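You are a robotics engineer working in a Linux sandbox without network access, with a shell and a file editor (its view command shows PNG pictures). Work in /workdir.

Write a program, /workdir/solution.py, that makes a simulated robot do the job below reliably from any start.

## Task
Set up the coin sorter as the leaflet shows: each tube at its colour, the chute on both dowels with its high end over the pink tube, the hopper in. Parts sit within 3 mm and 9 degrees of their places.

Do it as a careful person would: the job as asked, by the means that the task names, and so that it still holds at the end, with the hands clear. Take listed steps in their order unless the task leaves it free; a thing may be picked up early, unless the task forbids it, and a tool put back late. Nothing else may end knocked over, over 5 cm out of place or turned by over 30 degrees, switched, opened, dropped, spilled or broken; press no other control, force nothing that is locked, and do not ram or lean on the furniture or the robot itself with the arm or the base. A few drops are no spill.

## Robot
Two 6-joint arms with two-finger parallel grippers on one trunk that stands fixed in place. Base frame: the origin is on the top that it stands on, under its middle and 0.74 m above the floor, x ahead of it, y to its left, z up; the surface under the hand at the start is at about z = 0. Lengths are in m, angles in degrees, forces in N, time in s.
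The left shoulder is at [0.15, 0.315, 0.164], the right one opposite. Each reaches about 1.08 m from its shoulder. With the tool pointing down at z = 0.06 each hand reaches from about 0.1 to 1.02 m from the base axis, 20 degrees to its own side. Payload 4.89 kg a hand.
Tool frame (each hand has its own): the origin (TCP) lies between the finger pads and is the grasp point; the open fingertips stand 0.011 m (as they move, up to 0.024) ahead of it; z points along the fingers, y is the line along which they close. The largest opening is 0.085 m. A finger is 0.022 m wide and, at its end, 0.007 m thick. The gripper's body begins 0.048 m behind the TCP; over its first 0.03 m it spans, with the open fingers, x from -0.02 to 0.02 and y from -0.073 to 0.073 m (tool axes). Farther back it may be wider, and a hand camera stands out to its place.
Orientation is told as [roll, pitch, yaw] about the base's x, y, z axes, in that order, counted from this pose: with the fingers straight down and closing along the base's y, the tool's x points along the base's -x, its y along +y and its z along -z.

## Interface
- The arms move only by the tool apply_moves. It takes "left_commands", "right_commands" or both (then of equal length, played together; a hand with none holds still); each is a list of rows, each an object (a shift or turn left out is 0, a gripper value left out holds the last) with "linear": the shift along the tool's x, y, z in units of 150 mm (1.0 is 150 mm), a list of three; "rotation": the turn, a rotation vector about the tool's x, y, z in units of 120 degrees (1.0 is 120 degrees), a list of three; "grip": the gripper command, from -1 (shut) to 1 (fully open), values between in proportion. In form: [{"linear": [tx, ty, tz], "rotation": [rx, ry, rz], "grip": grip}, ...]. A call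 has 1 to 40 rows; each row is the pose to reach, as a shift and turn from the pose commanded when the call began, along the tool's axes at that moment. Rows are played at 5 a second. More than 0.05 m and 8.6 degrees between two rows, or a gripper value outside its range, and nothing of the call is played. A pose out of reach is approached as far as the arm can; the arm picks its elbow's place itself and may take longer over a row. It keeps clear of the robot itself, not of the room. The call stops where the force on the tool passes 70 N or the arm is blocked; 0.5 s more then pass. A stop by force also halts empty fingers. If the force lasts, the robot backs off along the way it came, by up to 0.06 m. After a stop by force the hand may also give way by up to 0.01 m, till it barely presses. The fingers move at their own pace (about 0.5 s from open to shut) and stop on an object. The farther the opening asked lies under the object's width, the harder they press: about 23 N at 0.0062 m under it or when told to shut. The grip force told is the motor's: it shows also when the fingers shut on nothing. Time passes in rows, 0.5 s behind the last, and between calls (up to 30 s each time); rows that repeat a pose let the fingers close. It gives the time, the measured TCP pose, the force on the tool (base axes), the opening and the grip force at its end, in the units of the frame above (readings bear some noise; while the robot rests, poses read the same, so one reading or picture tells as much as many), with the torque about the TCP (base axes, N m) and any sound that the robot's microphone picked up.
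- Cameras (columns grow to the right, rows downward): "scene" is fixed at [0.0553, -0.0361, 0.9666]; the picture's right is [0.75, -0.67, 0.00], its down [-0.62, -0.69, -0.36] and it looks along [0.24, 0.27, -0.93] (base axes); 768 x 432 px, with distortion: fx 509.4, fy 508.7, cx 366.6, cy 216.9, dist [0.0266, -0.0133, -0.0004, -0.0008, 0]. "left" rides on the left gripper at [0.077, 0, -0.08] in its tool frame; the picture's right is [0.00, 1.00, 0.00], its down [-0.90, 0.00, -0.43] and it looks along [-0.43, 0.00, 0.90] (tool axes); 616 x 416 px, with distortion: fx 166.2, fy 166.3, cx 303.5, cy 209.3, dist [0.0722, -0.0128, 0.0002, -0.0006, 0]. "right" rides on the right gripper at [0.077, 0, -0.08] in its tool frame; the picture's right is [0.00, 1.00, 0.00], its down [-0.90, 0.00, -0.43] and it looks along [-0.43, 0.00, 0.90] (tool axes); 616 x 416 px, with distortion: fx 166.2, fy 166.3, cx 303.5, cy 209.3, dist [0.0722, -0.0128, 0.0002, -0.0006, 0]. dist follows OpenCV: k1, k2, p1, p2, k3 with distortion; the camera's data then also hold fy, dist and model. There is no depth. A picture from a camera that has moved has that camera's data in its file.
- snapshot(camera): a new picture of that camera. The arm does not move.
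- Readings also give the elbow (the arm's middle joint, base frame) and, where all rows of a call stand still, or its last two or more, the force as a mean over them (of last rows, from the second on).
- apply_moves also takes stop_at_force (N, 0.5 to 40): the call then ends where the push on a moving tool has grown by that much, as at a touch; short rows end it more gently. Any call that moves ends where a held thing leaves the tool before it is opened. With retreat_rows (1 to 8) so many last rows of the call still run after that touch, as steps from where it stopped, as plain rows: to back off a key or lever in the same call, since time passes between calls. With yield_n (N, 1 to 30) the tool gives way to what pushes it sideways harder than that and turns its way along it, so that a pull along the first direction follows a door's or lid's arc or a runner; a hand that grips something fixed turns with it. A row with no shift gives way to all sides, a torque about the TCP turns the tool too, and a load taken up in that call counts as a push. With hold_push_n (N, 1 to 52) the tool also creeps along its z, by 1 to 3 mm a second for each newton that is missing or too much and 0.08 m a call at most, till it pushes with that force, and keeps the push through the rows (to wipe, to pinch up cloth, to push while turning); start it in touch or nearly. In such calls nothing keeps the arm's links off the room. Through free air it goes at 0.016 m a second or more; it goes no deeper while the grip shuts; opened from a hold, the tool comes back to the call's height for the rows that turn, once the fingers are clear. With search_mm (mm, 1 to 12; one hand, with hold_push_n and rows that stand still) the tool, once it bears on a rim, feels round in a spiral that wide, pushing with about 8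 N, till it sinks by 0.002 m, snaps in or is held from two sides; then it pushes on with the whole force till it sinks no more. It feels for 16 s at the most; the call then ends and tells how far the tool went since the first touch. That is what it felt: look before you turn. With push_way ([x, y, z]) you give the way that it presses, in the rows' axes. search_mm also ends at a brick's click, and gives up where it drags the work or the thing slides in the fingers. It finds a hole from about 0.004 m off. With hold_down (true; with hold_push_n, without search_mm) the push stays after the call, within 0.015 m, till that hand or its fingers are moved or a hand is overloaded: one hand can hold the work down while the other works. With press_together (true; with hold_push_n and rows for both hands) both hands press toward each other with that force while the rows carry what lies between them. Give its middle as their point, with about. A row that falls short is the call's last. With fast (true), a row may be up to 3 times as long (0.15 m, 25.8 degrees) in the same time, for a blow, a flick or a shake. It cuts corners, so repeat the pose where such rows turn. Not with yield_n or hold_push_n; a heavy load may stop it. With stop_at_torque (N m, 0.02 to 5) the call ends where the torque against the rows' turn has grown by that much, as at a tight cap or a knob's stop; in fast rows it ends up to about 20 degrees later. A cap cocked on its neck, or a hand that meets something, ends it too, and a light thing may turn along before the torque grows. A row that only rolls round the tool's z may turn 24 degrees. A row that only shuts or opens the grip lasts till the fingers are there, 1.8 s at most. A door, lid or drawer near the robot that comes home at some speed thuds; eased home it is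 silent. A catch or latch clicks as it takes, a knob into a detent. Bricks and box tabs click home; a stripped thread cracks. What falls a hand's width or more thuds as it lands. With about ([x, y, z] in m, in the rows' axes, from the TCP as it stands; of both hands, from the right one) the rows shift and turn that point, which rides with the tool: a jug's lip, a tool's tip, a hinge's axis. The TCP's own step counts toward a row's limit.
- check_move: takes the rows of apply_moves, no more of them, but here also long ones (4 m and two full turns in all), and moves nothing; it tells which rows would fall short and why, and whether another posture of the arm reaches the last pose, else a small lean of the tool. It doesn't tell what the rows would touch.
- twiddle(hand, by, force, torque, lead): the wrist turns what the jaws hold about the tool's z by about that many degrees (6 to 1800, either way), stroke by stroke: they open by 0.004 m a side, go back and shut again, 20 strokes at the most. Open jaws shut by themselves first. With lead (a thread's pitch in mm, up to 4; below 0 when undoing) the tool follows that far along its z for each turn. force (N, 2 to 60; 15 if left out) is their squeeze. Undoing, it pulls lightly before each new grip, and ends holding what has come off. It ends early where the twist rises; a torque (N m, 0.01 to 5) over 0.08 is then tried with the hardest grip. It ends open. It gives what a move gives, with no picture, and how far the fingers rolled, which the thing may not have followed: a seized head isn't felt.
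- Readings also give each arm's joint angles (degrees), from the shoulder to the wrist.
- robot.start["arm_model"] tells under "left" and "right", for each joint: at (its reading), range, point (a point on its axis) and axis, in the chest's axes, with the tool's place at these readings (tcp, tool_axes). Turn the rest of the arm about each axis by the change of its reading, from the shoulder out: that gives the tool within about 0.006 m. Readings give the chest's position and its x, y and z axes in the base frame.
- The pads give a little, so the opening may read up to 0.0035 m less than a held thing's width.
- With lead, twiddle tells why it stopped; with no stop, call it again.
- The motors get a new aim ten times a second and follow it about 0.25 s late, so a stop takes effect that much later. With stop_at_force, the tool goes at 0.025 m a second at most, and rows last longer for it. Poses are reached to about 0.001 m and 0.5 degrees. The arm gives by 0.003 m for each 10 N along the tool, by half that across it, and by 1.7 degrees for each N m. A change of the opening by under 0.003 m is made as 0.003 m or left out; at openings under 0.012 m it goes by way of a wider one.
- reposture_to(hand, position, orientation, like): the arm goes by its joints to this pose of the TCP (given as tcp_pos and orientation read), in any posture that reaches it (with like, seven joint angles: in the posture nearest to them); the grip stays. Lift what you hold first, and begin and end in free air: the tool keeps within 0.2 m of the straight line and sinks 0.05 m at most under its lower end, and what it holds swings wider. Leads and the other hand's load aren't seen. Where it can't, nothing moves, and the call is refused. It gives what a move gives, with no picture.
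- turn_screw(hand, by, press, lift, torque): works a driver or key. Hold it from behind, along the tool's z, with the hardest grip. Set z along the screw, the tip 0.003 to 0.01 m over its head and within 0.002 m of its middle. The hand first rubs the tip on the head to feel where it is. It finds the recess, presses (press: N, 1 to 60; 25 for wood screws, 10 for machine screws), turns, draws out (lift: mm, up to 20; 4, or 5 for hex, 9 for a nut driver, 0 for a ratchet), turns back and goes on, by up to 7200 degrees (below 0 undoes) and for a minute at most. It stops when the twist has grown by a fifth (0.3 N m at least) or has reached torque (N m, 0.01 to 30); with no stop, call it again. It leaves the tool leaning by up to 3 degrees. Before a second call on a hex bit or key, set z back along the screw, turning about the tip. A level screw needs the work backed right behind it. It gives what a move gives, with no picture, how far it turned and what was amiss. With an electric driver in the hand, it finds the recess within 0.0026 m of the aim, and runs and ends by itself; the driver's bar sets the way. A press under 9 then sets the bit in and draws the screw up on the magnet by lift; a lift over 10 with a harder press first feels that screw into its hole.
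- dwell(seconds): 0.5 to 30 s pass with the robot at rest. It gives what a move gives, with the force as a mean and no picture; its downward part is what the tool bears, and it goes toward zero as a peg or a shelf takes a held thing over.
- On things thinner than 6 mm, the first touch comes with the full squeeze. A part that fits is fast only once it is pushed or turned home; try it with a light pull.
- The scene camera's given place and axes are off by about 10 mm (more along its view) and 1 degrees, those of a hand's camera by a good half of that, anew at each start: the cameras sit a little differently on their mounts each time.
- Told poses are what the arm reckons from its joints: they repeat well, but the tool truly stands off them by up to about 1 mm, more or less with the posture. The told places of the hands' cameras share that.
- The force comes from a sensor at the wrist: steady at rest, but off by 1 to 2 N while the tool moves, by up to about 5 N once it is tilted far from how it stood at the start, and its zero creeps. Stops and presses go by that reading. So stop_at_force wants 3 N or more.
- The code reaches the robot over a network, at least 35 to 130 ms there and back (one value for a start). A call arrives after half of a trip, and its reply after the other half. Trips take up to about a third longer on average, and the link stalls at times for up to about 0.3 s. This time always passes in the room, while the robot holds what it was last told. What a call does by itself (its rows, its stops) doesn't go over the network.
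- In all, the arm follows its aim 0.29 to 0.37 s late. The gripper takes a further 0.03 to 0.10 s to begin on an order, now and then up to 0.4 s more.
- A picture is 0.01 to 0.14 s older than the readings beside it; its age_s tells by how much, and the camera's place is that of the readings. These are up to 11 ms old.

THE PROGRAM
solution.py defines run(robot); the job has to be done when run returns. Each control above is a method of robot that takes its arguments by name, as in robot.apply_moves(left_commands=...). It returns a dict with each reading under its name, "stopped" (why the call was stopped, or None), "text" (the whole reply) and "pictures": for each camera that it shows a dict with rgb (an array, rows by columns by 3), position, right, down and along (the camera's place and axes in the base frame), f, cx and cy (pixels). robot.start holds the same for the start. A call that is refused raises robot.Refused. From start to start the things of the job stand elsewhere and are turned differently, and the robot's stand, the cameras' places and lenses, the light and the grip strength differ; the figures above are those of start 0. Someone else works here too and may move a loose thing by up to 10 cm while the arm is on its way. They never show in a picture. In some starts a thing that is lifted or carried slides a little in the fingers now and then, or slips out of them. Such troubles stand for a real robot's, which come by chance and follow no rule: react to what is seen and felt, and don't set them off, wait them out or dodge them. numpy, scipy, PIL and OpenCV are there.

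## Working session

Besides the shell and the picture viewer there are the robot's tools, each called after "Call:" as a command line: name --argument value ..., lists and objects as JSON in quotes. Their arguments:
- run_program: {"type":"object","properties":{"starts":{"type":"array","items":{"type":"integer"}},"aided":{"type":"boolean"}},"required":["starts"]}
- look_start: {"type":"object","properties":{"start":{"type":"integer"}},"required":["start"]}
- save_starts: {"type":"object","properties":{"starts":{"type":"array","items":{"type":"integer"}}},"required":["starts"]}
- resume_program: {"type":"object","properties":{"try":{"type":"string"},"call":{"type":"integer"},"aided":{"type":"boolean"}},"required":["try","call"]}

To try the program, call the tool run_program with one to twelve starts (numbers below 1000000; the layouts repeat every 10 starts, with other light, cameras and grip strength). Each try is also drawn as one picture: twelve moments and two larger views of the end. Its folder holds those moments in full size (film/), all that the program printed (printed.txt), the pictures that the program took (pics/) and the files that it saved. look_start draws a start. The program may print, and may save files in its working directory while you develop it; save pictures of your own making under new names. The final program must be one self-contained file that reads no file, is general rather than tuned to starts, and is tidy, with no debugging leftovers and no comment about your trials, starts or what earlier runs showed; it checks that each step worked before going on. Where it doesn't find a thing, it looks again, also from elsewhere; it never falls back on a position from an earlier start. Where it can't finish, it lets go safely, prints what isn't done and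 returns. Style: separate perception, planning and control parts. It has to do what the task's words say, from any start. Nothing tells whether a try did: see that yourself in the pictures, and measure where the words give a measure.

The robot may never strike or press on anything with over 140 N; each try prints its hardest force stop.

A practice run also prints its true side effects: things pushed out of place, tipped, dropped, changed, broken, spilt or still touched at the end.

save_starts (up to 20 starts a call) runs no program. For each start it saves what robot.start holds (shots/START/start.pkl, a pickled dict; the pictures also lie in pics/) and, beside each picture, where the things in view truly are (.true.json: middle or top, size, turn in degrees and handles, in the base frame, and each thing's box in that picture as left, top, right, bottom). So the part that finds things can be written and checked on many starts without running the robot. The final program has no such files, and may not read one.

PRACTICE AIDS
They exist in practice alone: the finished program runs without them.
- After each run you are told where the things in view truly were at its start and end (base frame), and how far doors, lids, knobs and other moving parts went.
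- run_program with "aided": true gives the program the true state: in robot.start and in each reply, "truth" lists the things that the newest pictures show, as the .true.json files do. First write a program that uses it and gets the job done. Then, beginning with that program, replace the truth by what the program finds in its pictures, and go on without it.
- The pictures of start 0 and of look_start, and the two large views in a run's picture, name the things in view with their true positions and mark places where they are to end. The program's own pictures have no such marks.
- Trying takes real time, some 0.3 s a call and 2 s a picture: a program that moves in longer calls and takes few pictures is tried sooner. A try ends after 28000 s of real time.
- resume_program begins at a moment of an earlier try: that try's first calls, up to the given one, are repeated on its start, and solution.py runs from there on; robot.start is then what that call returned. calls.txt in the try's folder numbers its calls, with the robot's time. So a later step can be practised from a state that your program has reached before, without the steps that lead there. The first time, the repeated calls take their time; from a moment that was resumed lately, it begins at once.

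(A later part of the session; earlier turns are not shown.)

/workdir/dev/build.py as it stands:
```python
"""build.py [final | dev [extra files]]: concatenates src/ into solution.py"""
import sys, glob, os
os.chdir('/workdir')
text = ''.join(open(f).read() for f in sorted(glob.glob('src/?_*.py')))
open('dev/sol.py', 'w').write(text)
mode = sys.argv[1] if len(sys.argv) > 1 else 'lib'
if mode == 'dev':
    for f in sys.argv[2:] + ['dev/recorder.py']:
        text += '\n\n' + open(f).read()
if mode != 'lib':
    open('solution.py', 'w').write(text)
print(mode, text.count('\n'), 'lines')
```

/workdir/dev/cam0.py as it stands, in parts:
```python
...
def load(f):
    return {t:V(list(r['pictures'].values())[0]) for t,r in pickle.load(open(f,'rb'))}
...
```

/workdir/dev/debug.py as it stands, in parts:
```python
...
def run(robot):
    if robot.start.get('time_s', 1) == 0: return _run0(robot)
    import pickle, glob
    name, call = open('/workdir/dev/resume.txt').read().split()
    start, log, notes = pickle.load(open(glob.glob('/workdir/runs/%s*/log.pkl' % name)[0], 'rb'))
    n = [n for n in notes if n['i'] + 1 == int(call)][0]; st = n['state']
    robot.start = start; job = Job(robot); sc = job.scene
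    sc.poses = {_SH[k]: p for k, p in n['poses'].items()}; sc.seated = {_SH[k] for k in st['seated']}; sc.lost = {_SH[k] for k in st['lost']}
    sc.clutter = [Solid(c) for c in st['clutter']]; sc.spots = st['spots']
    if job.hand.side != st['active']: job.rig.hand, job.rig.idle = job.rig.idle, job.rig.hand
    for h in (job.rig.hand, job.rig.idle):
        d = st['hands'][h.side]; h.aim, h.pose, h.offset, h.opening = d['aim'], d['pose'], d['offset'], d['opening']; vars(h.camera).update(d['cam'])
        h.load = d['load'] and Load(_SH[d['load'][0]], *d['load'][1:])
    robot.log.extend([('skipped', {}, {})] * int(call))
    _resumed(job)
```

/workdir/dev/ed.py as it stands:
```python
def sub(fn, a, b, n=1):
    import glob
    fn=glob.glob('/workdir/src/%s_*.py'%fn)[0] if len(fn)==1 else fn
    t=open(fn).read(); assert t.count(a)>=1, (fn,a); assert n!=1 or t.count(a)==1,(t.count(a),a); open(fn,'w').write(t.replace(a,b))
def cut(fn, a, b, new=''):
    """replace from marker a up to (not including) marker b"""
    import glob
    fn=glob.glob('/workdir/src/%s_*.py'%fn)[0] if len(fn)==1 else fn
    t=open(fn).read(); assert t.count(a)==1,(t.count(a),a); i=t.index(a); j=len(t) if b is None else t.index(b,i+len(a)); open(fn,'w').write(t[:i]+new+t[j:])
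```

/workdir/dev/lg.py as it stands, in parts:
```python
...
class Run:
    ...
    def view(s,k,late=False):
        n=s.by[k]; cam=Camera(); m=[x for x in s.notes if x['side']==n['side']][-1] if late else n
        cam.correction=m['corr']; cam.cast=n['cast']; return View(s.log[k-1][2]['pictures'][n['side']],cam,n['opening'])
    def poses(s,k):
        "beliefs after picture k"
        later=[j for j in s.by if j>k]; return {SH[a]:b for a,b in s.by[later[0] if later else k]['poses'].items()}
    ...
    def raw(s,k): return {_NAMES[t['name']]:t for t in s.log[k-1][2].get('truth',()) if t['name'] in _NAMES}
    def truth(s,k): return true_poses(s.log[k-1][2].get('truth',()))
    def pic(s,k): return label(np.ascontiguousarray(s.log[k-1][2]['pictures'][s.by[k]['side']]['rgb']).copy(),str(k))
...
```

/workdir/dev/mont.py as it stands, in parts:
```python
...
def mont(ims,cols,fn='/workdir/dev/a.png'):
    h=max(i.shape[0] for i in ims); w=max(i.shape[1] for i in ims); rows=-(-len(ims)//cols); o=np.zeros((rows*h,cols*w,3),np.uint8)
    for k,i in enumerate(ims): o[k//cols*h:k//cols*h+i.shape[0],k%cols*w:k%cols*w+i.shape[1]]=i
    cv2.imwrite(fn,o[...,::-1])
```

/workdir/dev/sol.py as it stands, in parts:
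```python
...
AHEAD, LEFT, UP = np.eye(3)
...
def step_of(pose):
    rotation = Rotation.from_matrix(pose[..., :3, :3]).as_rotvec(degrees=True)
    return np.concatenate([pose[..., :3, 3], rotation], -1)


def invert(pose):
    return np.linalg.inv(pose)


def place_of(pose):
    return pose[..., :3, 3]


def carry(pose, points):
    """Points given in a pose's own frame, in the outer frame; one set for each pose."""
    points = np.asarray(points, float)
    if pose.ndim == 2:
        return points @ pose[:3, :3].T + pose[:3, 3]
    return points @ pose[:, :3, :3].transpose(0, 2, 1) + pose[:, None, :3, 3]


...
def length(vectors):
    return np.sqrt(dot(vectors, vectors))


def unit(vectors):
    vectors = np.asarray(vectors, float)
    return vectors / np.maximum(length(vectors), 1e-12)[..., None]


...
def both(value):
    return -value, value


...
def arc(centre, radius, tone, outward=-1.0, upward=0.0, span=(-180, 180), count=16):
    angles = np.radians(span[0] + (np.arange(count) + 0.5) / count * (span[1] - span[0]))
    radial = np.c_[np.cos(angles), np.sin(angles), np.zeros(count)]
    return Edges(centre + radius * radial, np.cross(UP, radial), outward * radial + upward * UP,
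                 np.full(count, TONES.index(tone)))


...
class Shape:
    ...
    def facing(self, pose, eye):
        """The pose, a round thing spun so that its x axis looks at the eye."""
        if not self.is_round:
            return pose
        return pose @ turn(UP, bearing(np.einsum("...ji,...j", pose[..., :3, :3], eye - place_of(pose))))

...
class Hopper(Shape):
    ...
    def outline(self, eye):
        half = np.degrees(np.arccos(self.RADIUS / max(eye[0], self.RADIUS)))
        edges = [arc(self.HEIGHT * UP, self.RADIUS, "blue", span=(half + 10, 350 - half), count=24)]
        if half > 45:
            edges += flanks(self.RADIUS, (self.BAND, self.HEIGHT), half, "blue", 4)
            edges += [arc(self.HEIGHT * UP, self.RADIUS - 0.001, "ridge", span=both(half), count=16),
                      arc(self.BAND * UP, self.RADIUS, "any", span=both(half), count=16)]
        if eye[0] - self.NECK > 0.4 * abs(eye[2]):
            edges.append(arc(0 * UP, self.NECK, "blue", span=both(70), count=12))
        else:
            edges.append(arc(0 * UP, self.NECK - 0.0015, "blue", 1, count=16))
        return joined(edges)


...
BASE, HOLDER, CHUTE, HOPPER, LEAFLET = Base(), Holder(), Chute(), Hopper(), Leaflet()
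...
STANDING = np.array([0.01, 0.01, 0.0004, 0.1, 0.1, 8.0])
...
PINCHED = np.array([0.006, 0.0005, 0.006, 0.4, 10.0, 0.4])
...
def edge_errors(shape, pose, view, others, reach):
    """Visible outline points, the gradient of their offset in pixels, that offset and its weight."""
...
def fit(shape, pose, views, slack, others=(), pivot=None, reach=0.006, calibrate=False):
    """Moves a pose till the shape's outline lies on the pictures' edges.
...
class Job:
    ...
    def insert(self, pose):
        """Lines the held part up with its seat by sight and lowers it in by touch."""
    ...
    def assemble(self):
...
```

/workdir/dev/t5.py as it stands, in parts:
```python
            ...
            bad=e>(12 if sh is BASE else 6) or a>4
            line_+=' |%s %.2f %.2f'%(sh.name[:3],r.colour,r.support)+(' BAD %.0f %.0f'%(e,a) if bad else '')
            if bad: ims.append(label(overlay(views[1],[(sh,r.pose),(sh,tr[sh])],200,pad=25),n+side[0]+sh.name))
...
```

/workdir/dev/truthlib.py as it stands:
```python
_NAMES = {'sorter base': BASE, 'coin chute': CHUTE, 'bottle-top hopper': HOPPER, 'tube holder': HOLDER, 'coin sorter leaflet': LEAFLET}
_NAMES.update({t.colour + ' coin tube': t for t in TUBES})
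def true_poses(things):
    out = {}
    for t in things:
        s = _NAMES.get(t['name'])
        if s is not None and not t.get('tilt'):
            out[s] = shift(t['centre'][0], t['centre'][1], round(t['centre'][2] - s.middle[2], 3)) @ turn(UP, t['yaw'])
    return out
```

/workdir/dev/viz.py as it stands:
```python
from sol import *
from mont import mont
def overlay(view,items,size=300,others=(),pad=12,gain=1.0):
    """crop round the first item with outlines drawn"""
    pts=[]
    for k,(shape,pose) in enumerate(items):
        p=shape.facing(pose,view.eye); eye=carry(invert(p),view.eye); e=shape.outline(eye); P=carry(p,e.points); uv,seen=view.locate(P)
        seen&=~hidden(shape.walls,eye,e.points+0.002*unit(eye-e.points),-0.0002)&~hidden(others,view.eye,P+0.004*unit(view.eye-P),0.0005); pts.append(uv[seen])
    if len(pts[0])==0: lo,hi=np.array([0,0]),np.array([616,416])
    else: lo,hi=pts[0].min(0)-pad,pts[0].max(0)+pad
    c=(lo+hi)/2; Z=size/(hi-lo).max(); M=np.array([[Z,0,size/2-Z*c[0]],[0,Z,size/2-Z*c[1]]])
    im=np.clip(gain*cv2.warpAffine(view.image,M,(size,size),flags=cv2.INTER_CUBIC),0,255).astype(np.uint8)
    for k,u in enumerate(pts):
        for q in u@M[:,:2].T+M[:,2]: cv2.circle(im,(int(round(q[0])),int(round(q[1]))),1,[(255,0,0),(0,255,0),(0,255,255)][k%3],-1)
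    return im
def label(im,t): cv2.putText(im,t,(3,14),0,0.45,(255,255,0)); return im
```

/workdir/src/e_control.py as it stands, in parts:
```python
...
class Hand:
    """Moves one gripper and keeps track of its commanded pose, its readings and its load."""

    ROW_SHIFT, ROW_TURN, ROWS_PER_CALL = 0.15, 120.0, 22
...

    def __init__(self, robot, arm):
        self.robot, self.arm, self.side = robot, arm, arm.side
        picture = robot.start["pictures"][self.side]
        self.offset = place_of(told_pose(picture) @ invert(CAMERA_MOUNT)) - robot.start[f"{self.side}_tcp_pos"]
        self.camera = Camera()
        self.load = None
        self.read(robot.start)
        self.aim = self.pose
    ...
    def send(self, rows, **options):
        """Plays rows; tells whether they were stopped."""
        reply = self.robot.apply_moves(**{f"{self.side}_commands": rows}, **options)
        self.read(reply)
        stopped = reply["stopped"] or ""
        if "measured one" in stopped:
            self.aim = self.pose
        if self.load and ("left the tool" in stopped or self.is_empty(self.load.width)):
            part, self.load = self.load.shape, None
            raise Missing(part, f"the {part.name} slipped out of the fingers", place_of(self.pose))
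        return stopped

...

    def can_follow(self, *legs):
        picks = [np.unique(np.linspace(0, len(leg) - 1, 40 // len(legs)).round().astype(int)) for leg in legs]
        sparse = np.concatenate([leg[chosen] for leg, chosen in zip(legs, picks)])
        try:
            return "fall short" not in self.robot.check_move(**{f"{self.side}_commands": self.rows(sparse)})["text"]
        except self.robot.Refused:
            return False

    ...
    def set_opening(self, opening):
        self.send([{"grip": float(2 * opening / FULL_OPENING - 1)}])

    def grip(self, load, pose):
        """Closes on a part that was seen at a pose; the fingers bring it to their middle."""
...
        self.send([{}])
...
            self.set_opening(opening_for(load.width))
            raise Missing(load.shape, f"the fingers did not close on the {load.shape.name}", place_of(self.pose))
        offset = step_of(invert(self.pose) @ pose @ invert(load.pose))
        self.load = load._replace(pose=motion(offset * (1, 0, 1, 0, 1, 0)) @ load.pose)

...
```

Call:
resume_program --try "014_start3" --call 222 --aided true

```text
start 3: the program ran to its end; ended at 420 s after 45 calls; force stops 0; side effects: none; picture: runs/015_start3/film.png
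truly, at the start (base frame, m): sorter base middle [0.342, 0.168, 0.051], turned 97.0 degrees; pink coin tube middle [0.201, 0.178, 0.035], turned 92.0 degrees; yellow coin tube middle [0.128, 0.149, 0.03], turned -104.0 degrees; green coin tube middle [0.233, 0.338, 0.03], turned -34.0 degrees; blue coin tube middle [0.072, 0.178, 0.03], turned 43.0 degrees; purple coin tube middle [0.16, 0.224, 0.03], turned 87.0 degrees; coin chute middle [0.442, 0.41, 0.046], turned 173.0 degrees; bottle-top hopper middle [0.248, -0.086, 0.028], turned -64.0 degrees; coin sorter leaflet middle [0.594, 0.137, 0.133], turned -88.0 degrees; pink plug middle [0.352, -0.152, 0.006], turned -90.0 degrees; tube holder middle [0.201, 0.178, 0.007], turned -88.0 degrees; pink lead middle [0.249, -0.2, 0.003]; pink plug middle [0.352, -0.248, 0.006], turned -90.0 degrees
truly, at the end (base frame, m): sorter base middle [0.341, 0.168, 0.051], turned 97.0 degrees; green coin tube middle [0.339, 0.188, 0.048], turned -43.0 degrees; blue coin tube middle [0.335, 0.224, 0.048], turned 18.0 degrees; purple coin tube middle [0.33, 0.26, 0.048], turned 72.0 degrees; coin chute middle [0.341, 0.168, 0.13], turned 97.0 degrees; bottle-top hopper middle [0.248, -0.087, 0.028], turned -63.0 degrees; pink lead middle [0.249, -0.2, 0.003]; pink plug middle [0.352, -0.152, 0.006], turned -90.0 degrees; pink plug middle [0.352, -0.248, 0.006], turned -90.0 degrees; yellow plug middle [0.352, -0.292, 0.006], turned -90.0 degrees; yellow lead middle [0.248, -0.34, 0.003]; tube holder middle [0.201, 0.178, 0.007], turned -88.0 degrees; yellow plug middle [0.352, -0.388, 0.006], turned -90.0 degrees; coin sorter leaflet middle [0.594, 0.137, 0.133], turned -88.0 degrees
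0.0 0.056 0.0556 3.6 [0.1, 0.2, 0.9] [0.2479, -0.086, 0.052] 227 []
0.0 0.052 0.0544 8.5 [-0.1, 0.3, 0.4] [0.2479, -0.0859, 0.0515] 230 ['stopped in row 1 (left hand): the held thing left the tool; the commanded pose i
0.0 0.0 0.0496 38.5 [-0.5, 0.8, 2.6] [0.2474, -0.086, 0.0526] 233 []
lifted 0.0496 [0.248, -0.086, 0.057] [ 0.2476 -0.0864  0.0816]
0.005 0.056 0.0569 1.9 [0.0, -0.1, 0.0] [0.2473, -0.0856, 0.0566] 242 []
0.005 0.052 0.054 9.8 [-0.3, 0.4, 0.0] [0.2475, -0.0857, 0.0567] 245 []
0.005 0.0 0.0496 39.5 [-0.8, 0.7, 2.5] [0.2477, -0.0858, 0.0573] 248 []
lifted 0.0496 [0.247, -0.086, 0.057] [ 0.2474 -0.0862  0.0863]
0.009 0.056 0.0556 5.9 [0.0, 0.0, 1.3] [0.2473, -0.0857, 0.0604] 257 []
0.009 0.052 0.054 7.5 [-0.2, -0.1, 0.3] [0.2473, -0.0856, 0.0599] 260 []
0.009 0.0 0.0496 38.5 [-0.6, 0.7, 3.3] [0.2475, -0.0857, 0.0607] 263 []
lifted 0.0496 [0.248, -0.087, 0.056] [ 0.2476 -0.0864  0.0892]
calls 267 pics 15 real 38 cpu 0
```

```bash
cd /workdir
python - <<'E'
import sys; sys.path.insert(0,'/workdir/dev')
from ed import *
sub('e','''    ROW_SHIFT, ROW_TURN, ROWS_PER_CALL = 0.15, 120.0, 22
''','''    ROW_SHIFT, ROW_TURN, ROWS_PER_CALL = 0.15, 120.0, 22
    SQUEEZE = 0.009
''')
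sub('e','''self.opening < self.load.width - 0.008):''','''self.is_empty(self.load.width)):''')
sub('e','''    def can_follow(''','''    def is_empty(self, width):
        return self.opening < width - self.SQUEEZE + 0.002

    def can_follow(''')
sub('e','''        self.set_opening(0.0)
''','''        self.set_opening(load.width - self.SQUEEZE)
''')
sub('e','''if abs(self.opening - load.width) > 0.004:''','''if self.is_empty(load.width) or self.opening > load.width + 0.003:''')
E
echo "014_start3 215" > dev/resume.txt; cat > dev/x1.py <<'E'
def _resumed(job):
    job.scene.seated.add(CHUTE); job.assemble()
E
dev/mk dev/x1.py
```

```text
dev 1795 lines
```

Call:
resume_program --try "014_start3" --call 215 --aided true

```text
start 3: the program ran to its end; ended at 423 s after 32 calls; force stops 0; side effects: none; picture: runs/016_start3/film.png
truly, at the start (base frame, m): sorter base middle [0.342, 0.168, 0.051], turned 97.0 degrees; pink coin tube middle [0.201, 0.178, 0.035], turned 92.0 degrees; yellow coin tube middle [0.128, 0.149, 0.03], turned -104.0 degrees; green coin tube middle [0.233, 0.338, 0.03], turned -34.0 degrees; blue coin tube middle [0.072, 0.178, 0.03], turned 43.0 degrees; purple coin tube middle [0.16, 0.224, 0.03], turned 87.0 degrees; coin chute middle [0.442, 0.41, 0.046], turned 173.0 degrees; bottle-top hopper middle [0.248, -0.086, 0.028], turned -64.0 degrees; coin sorter leaflet middle [0.594, 0.137, 0.133], turned -88.0 degrees; pink plug middle [0.352, -0.152, 0.006], turned -90.0 degrees; tube holder middle [0.201, 0.178, 0.007], turned -88.0 degrees; pink lead middle [0.249, -0.2, 0.003]; pink plug middle [0.352, -0.248, 0.006], turned -90.0 degrees
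truly, at the end (base frame, m): sorter base middle [0.341, 0.168, 0.051], turned 97.0 degrees; pink coin tube middle [0.347, 0.117, 0.048], turned 81.0 degrees; yellow coin tube middle [0.344, 0.152, 0.048], turned -157.0 degrees; green coin tube middle [0.339, 0.188, 0.048], turned -43.0 degrees; blue coin tube middle [0.335, 0.224, 0.048], turned 18.0 degrees; purple coin tube middle [0.33, 0.26, 0.048], turned 72.0 degrees; coin chute middle [0.341, 0.169, 0.13], turned 97.0 degrees; bottle-top hopper middle [0.352, 0.078, 0.191], turned -34.0 degrees
hopper
calls 247 pics 8 real 38 cpu 3
```

```bash
cd /workdir && cat runs/016_start3/trace.txt | cut -c1-170
```

```text
hopper
   approach hopper left cost 0.1 tilt 0/0 seat 3s
   [219] confirm hopper True c0.89 s0.42 m0.64 err -0.9 -0.9 1.2
   [221] t382 left {'stop_at_force': 5} [0.2467, -0.0861, 0.0517] F [0.3, 0.1, -0.1] w 0.0744  []
   [222] confirm hopper True c0.84 s0.43 m0.61 err -0.6 -0.7 0.8
   [226] held hopper c0.82 s0.35 m0.53 err -0.6 -2.2 -0.6 slid [-2.2  2.5  0.9]
   [229] held hopper c0.81 s0.28 m0.47 err -0.3 -2.3 -0.8 tilt 0.3/1 slid [-0. -0. -0.]
   [229] confirm chute True c0.78 s0.49 m0.62 err -0.2 -0.6 0.1 yaw -0.61
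   [232] held hopper c0.82 s0.30 m0.49 err 0.6 -2.6 -0.8 tilt 0.4/1 slid [0. 0. 0.]
   [232] confirm chute True c0.85 s0.53 m0.71 err 0.1 -0.3 0.1 yaw -0.66
   off [ 0.11  0.35 -0.   -0.01 -0.26  0.11]
   [234] t400 left {'stop_at_force': 4} [0.3511, 0.0783, 0.2165] F [-0.3, -0.2, 0.8] w 0.052 stopped in row 14 (left hand): the force on the tool changed []
   first touch -2.2
   [237] confirm hopper True c0.89 s0.50 m0.72 err -0.9 -0.7 1.3
   [244] confirm base True c0.75 s0.45 m0.56 err 0.0 -1.3 0.3 yaw -0.78
   [244] review purple tube c0.67 s0.43 m0.49 err 0.5 -1.2 0.2
   [244] review blue tube c0.82 s0.51 m0.66 err 0.1 -1.2 0.2
   [244] review green tube c0.58 s0.34 m0.37 err 0.9 -1.1 0.3
   [244] review yellow tube c0.85 s0.47 m0.66 err -0.1 -1.1 0.5
   [244] review pink tube c0.74 s0.54 m0.62 err 0.5 -1.3 0.4
   [244] review chute c0.73 s0.47 m0.56 err -1.1 -1.1 0.4 yaw -0.88
   [244] review hopper c0.76 s0.00 m0.23 err -1.8 -1.5 0.7
   review fails hopper
```

View /workdir/runs/016_start3/film.png

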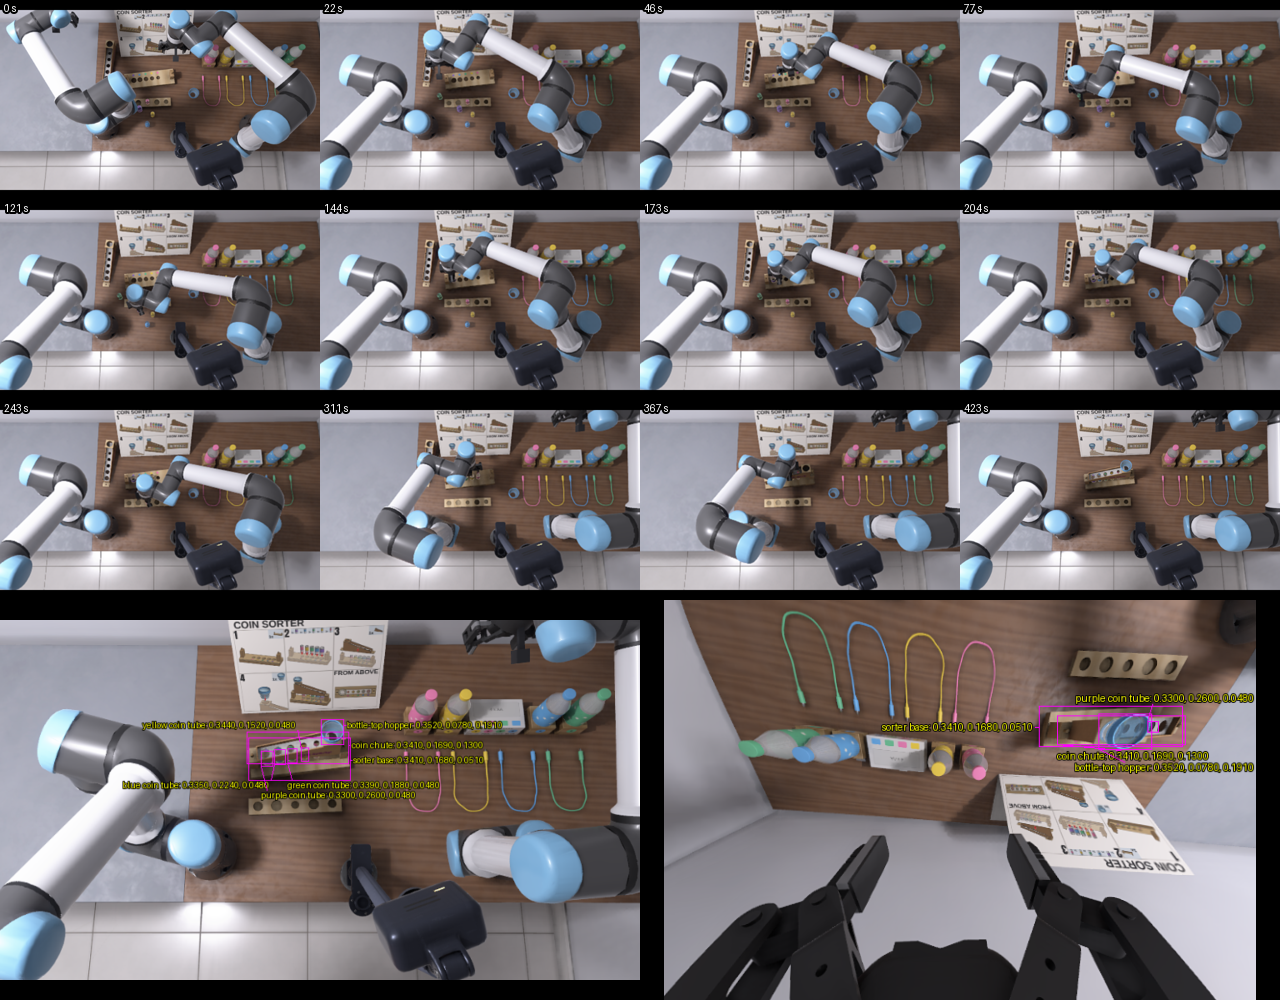

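```bash
cd /workdir/dev && cat > t7.py <<'E'
from lg import *
r=Run('016_start3'); ims=[]; print(list(r.by))
for k in (219,222,226,232,237):
    v=r.view(k); p=r.poses(k)[HOPPER]
    if k==232: p=v.tool@r.by[k]['load'][1]
    ims.append(label(overlay(v,[(HOPPER,p)],416,gain=1.2),str(k)))
r2=Run('014_start5'); 
for k in (262,265):
    v=r2.view(k); ims.append(label(overlay(v,[(HOPPER,r2.poses(265)[HOPPER])],416,gain=1.2),str(k)))
ims+=[r.pic(k)[:,100:516].copy() for k in list(r.by)[-2:]]
mont(ims,3)
E
python t7.py
```

```text
[219, 222, 226, 229, 232, 237, 241, 244]
```

View /workdir/dev/a.png

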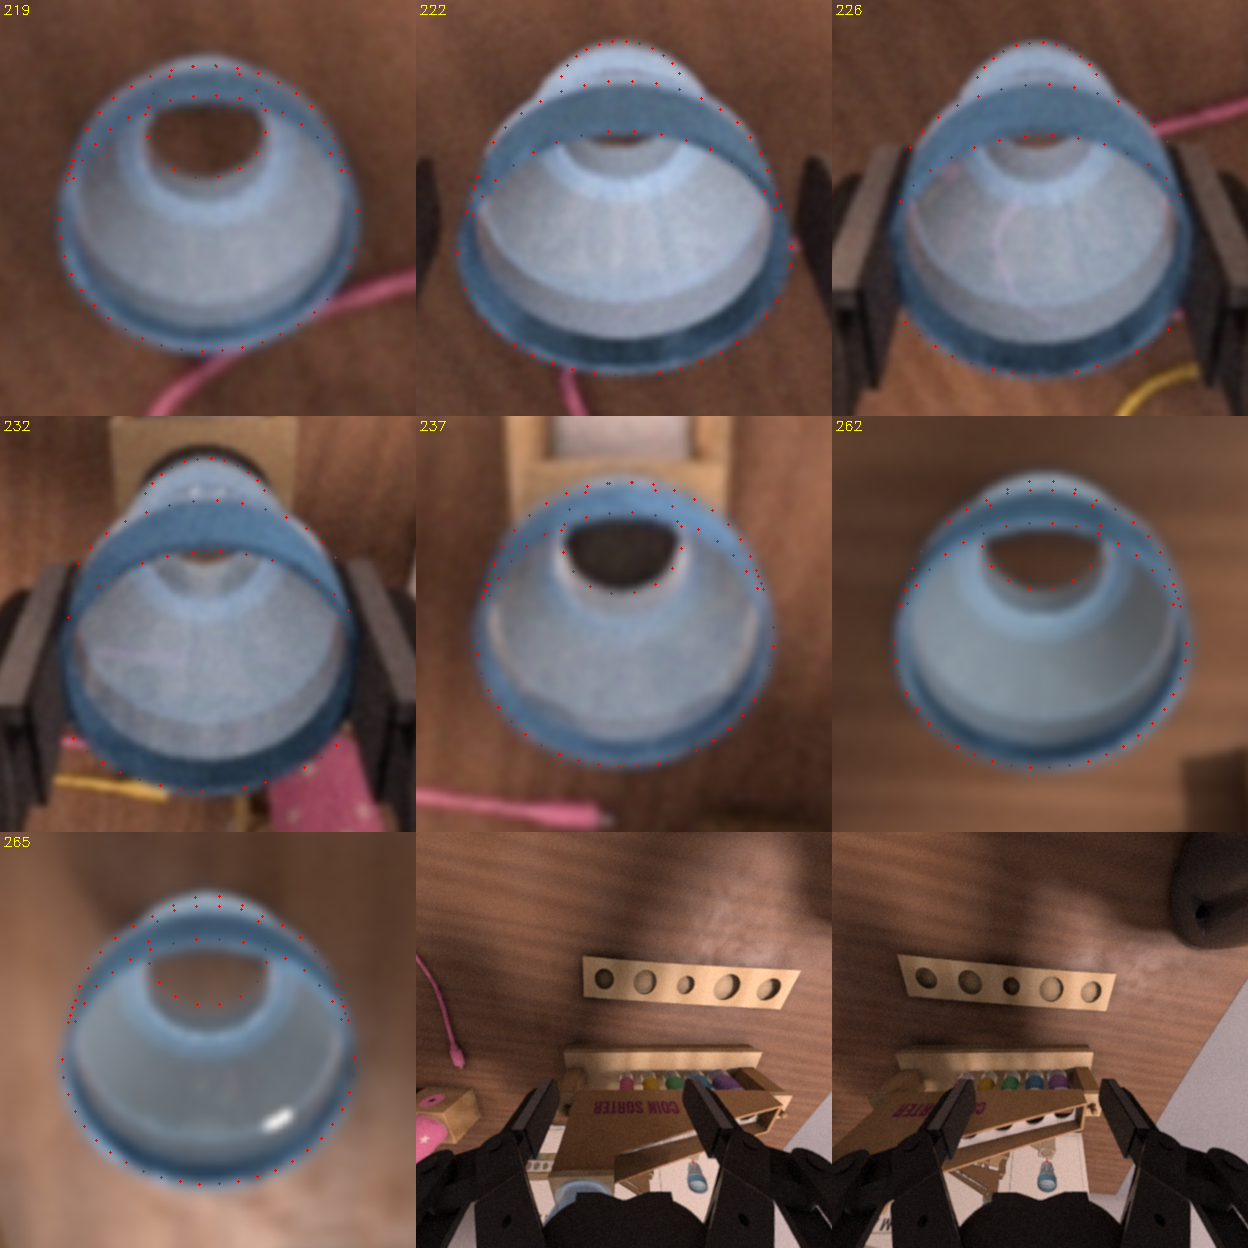

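```bash
cd /workdir && python - <<'E'
import sys; sys.path.insert(0,'/workdir/dev')
from ed import *
sub('b','''arc(self.HEIGHT * UP, self.RADIUS - 0.001, "ridge", span=both(half), count=16),''','''arc(self.HEIGHT * UP, self.RADIUS - 0.001, "dark", 1, span=both(half), count=16),''')
E
python dev/build.py; cd dev; cat > t8.py <<'E'
from lg import *
import sol
# signed offsets (mm) per edge group at the fitted pose
def groups(shape,pose,view,others=()):
    p=shape.facing(pose,view.eye); E=edge_errors(shape,pose,view,others,0.003)
    if not E: return {}
    P,g,off,w=E; L=carry(invert(p),P); out={}
    for q,gg,o,ww in zip(L,g,off,w):
        rad=unit(np.r_[q[:2],0]); gl=gg@p[:3,:3]
        key=(round(q[2]*1000),round(np.hypot(*q[:2])*1000,1),'near' if q[0]>0.5*np.hypot(*q[:2]) else 'far' if q[0]<-0.5*np.hypot(*q[:2]) else 'side')
        if ww>0.15: out.setdefault(key,[]).append(1000*o/(gl@rad))
    return out
for name in ('014_start3','014_start5'):
    r=Run(name); ks=[k for k in r.by if k>215 and HOPPER in r.raw(k)]
    tot={}
    for k in ks:
        v=r.view(k); t=r.truth(k).get(HOPPER)
        if t is None or length(v.eye-place_of(t))>0.16: continue
        t[2,3]=0
        p,s=fit(HOPPER,t,[v],STANDING)
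        p2,s2=fit(HOPPER,p,[v],PINCHED,pivot=v.tool,reach=0.003)
        print(k,'%.2f %.2f'%(s,s2),((place_of(p)-place_of(t))*1000).round(1),(step_of(invert(v.tool)@p2@invert(p)@v.tool)*[1e3,1e3,1e3,1,1,1]).round(1)[[0,2,4]])
        for a,b in groups(HOPPER,p,v).items(): tot.setdefault(a,[]).extend(b)
    for a in sorted(tot): print(a,len(tot[a]),'%.2f'%np.median(tot[a]))
E
python t8.py
```

```text
lib 1667 lines
222 0.52 0.51 [-1.  -2.1  0.6] [ 0.4 -0.5  0.6]
245 0.52 0.54 [-0.7 -1.2  0.7] [ 0.3 -0.4  0.5]
268 0.50 0.53 [-1.  -1.1  0.8] [ 0.5 -0.6  0.6]
292 0.49 0.49 [-0.6 -1.7  0.5] [ 0.4 -0.5  0.6]
315 0.48 0.53 [-0.6 -1.7  0.8] [ 0.5 -0.6  0.7]
339 0.53 0.53 [-0.6 -1.8  0.6] [ 0.3 -0.4  0.4]
(0, np.float64(17.0), 'near') 60 0.52
(0, np.float64(17.0), 'side') 1 2.40
(41, np.float64(29.0), 'near') 84 0.04
(41, np.float64(29.0), 'side') 12 0.56
(43, np.float64(29.0), 'side') 12 0.64
(46, np.float64(29.0), 'side') 12 0.66
(50, np.float64(29.0), 'side') 12 0.72
(53, np.float64(29.0), 'side') 12 0.63
(55, np.float64(28.0), 'near') 75 -0.08
(55, np.float64(28.0), 'side') 12 -0.55
(55, np.float64(29.0), 'far') 84 0.01
(55, np.float64(29.0), 'side') 60 0.16
249 0.50 0.53 [-0.7  0.6  0.1] [ 0.2 -0.4  0.6]
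273 0.49 0.52 [-1.   0.6  0.2] [ 0.2 -0.3  0.6]
296 0.48 0.53 [-1.3  0.7  0.2] [ 0.2 -0.3  0.6]
319 0.46 0.51 [-1.1  0.1  0.1] [ 0.3 -0.4  0.7]
342 0.51 0.53 [-0.7  0.   0. ] [ 0.2 -0.3  0.5]
366 0.50 0.53 [-1.   0.3  0.2] [ 0.3 -0.4  0.6]
(0, np.float64(17.0), 'near') 60 0.56
(41, np.float64(29.0), 'near') 84 -0.03
(41, np.float64(29.0), 'side') 12 0.52
(43, np.float64(29.0), 'side') 12 0.51
(46, np.float64(29.0), 'side') 12 0.48
(50, np.float64(29.0), 'side') 12 0.48
(53, np.float64(29.0), 'side') 12 0.54
(55, np.float64(28.0), 'near') 70 -0.18
(55, np.float64(28.0), 'side') 12 1.51
(55, np.float64(29.0), 'far') 84 -0.08
(55, np.float64(29.0), 'side') 60 0.13
```

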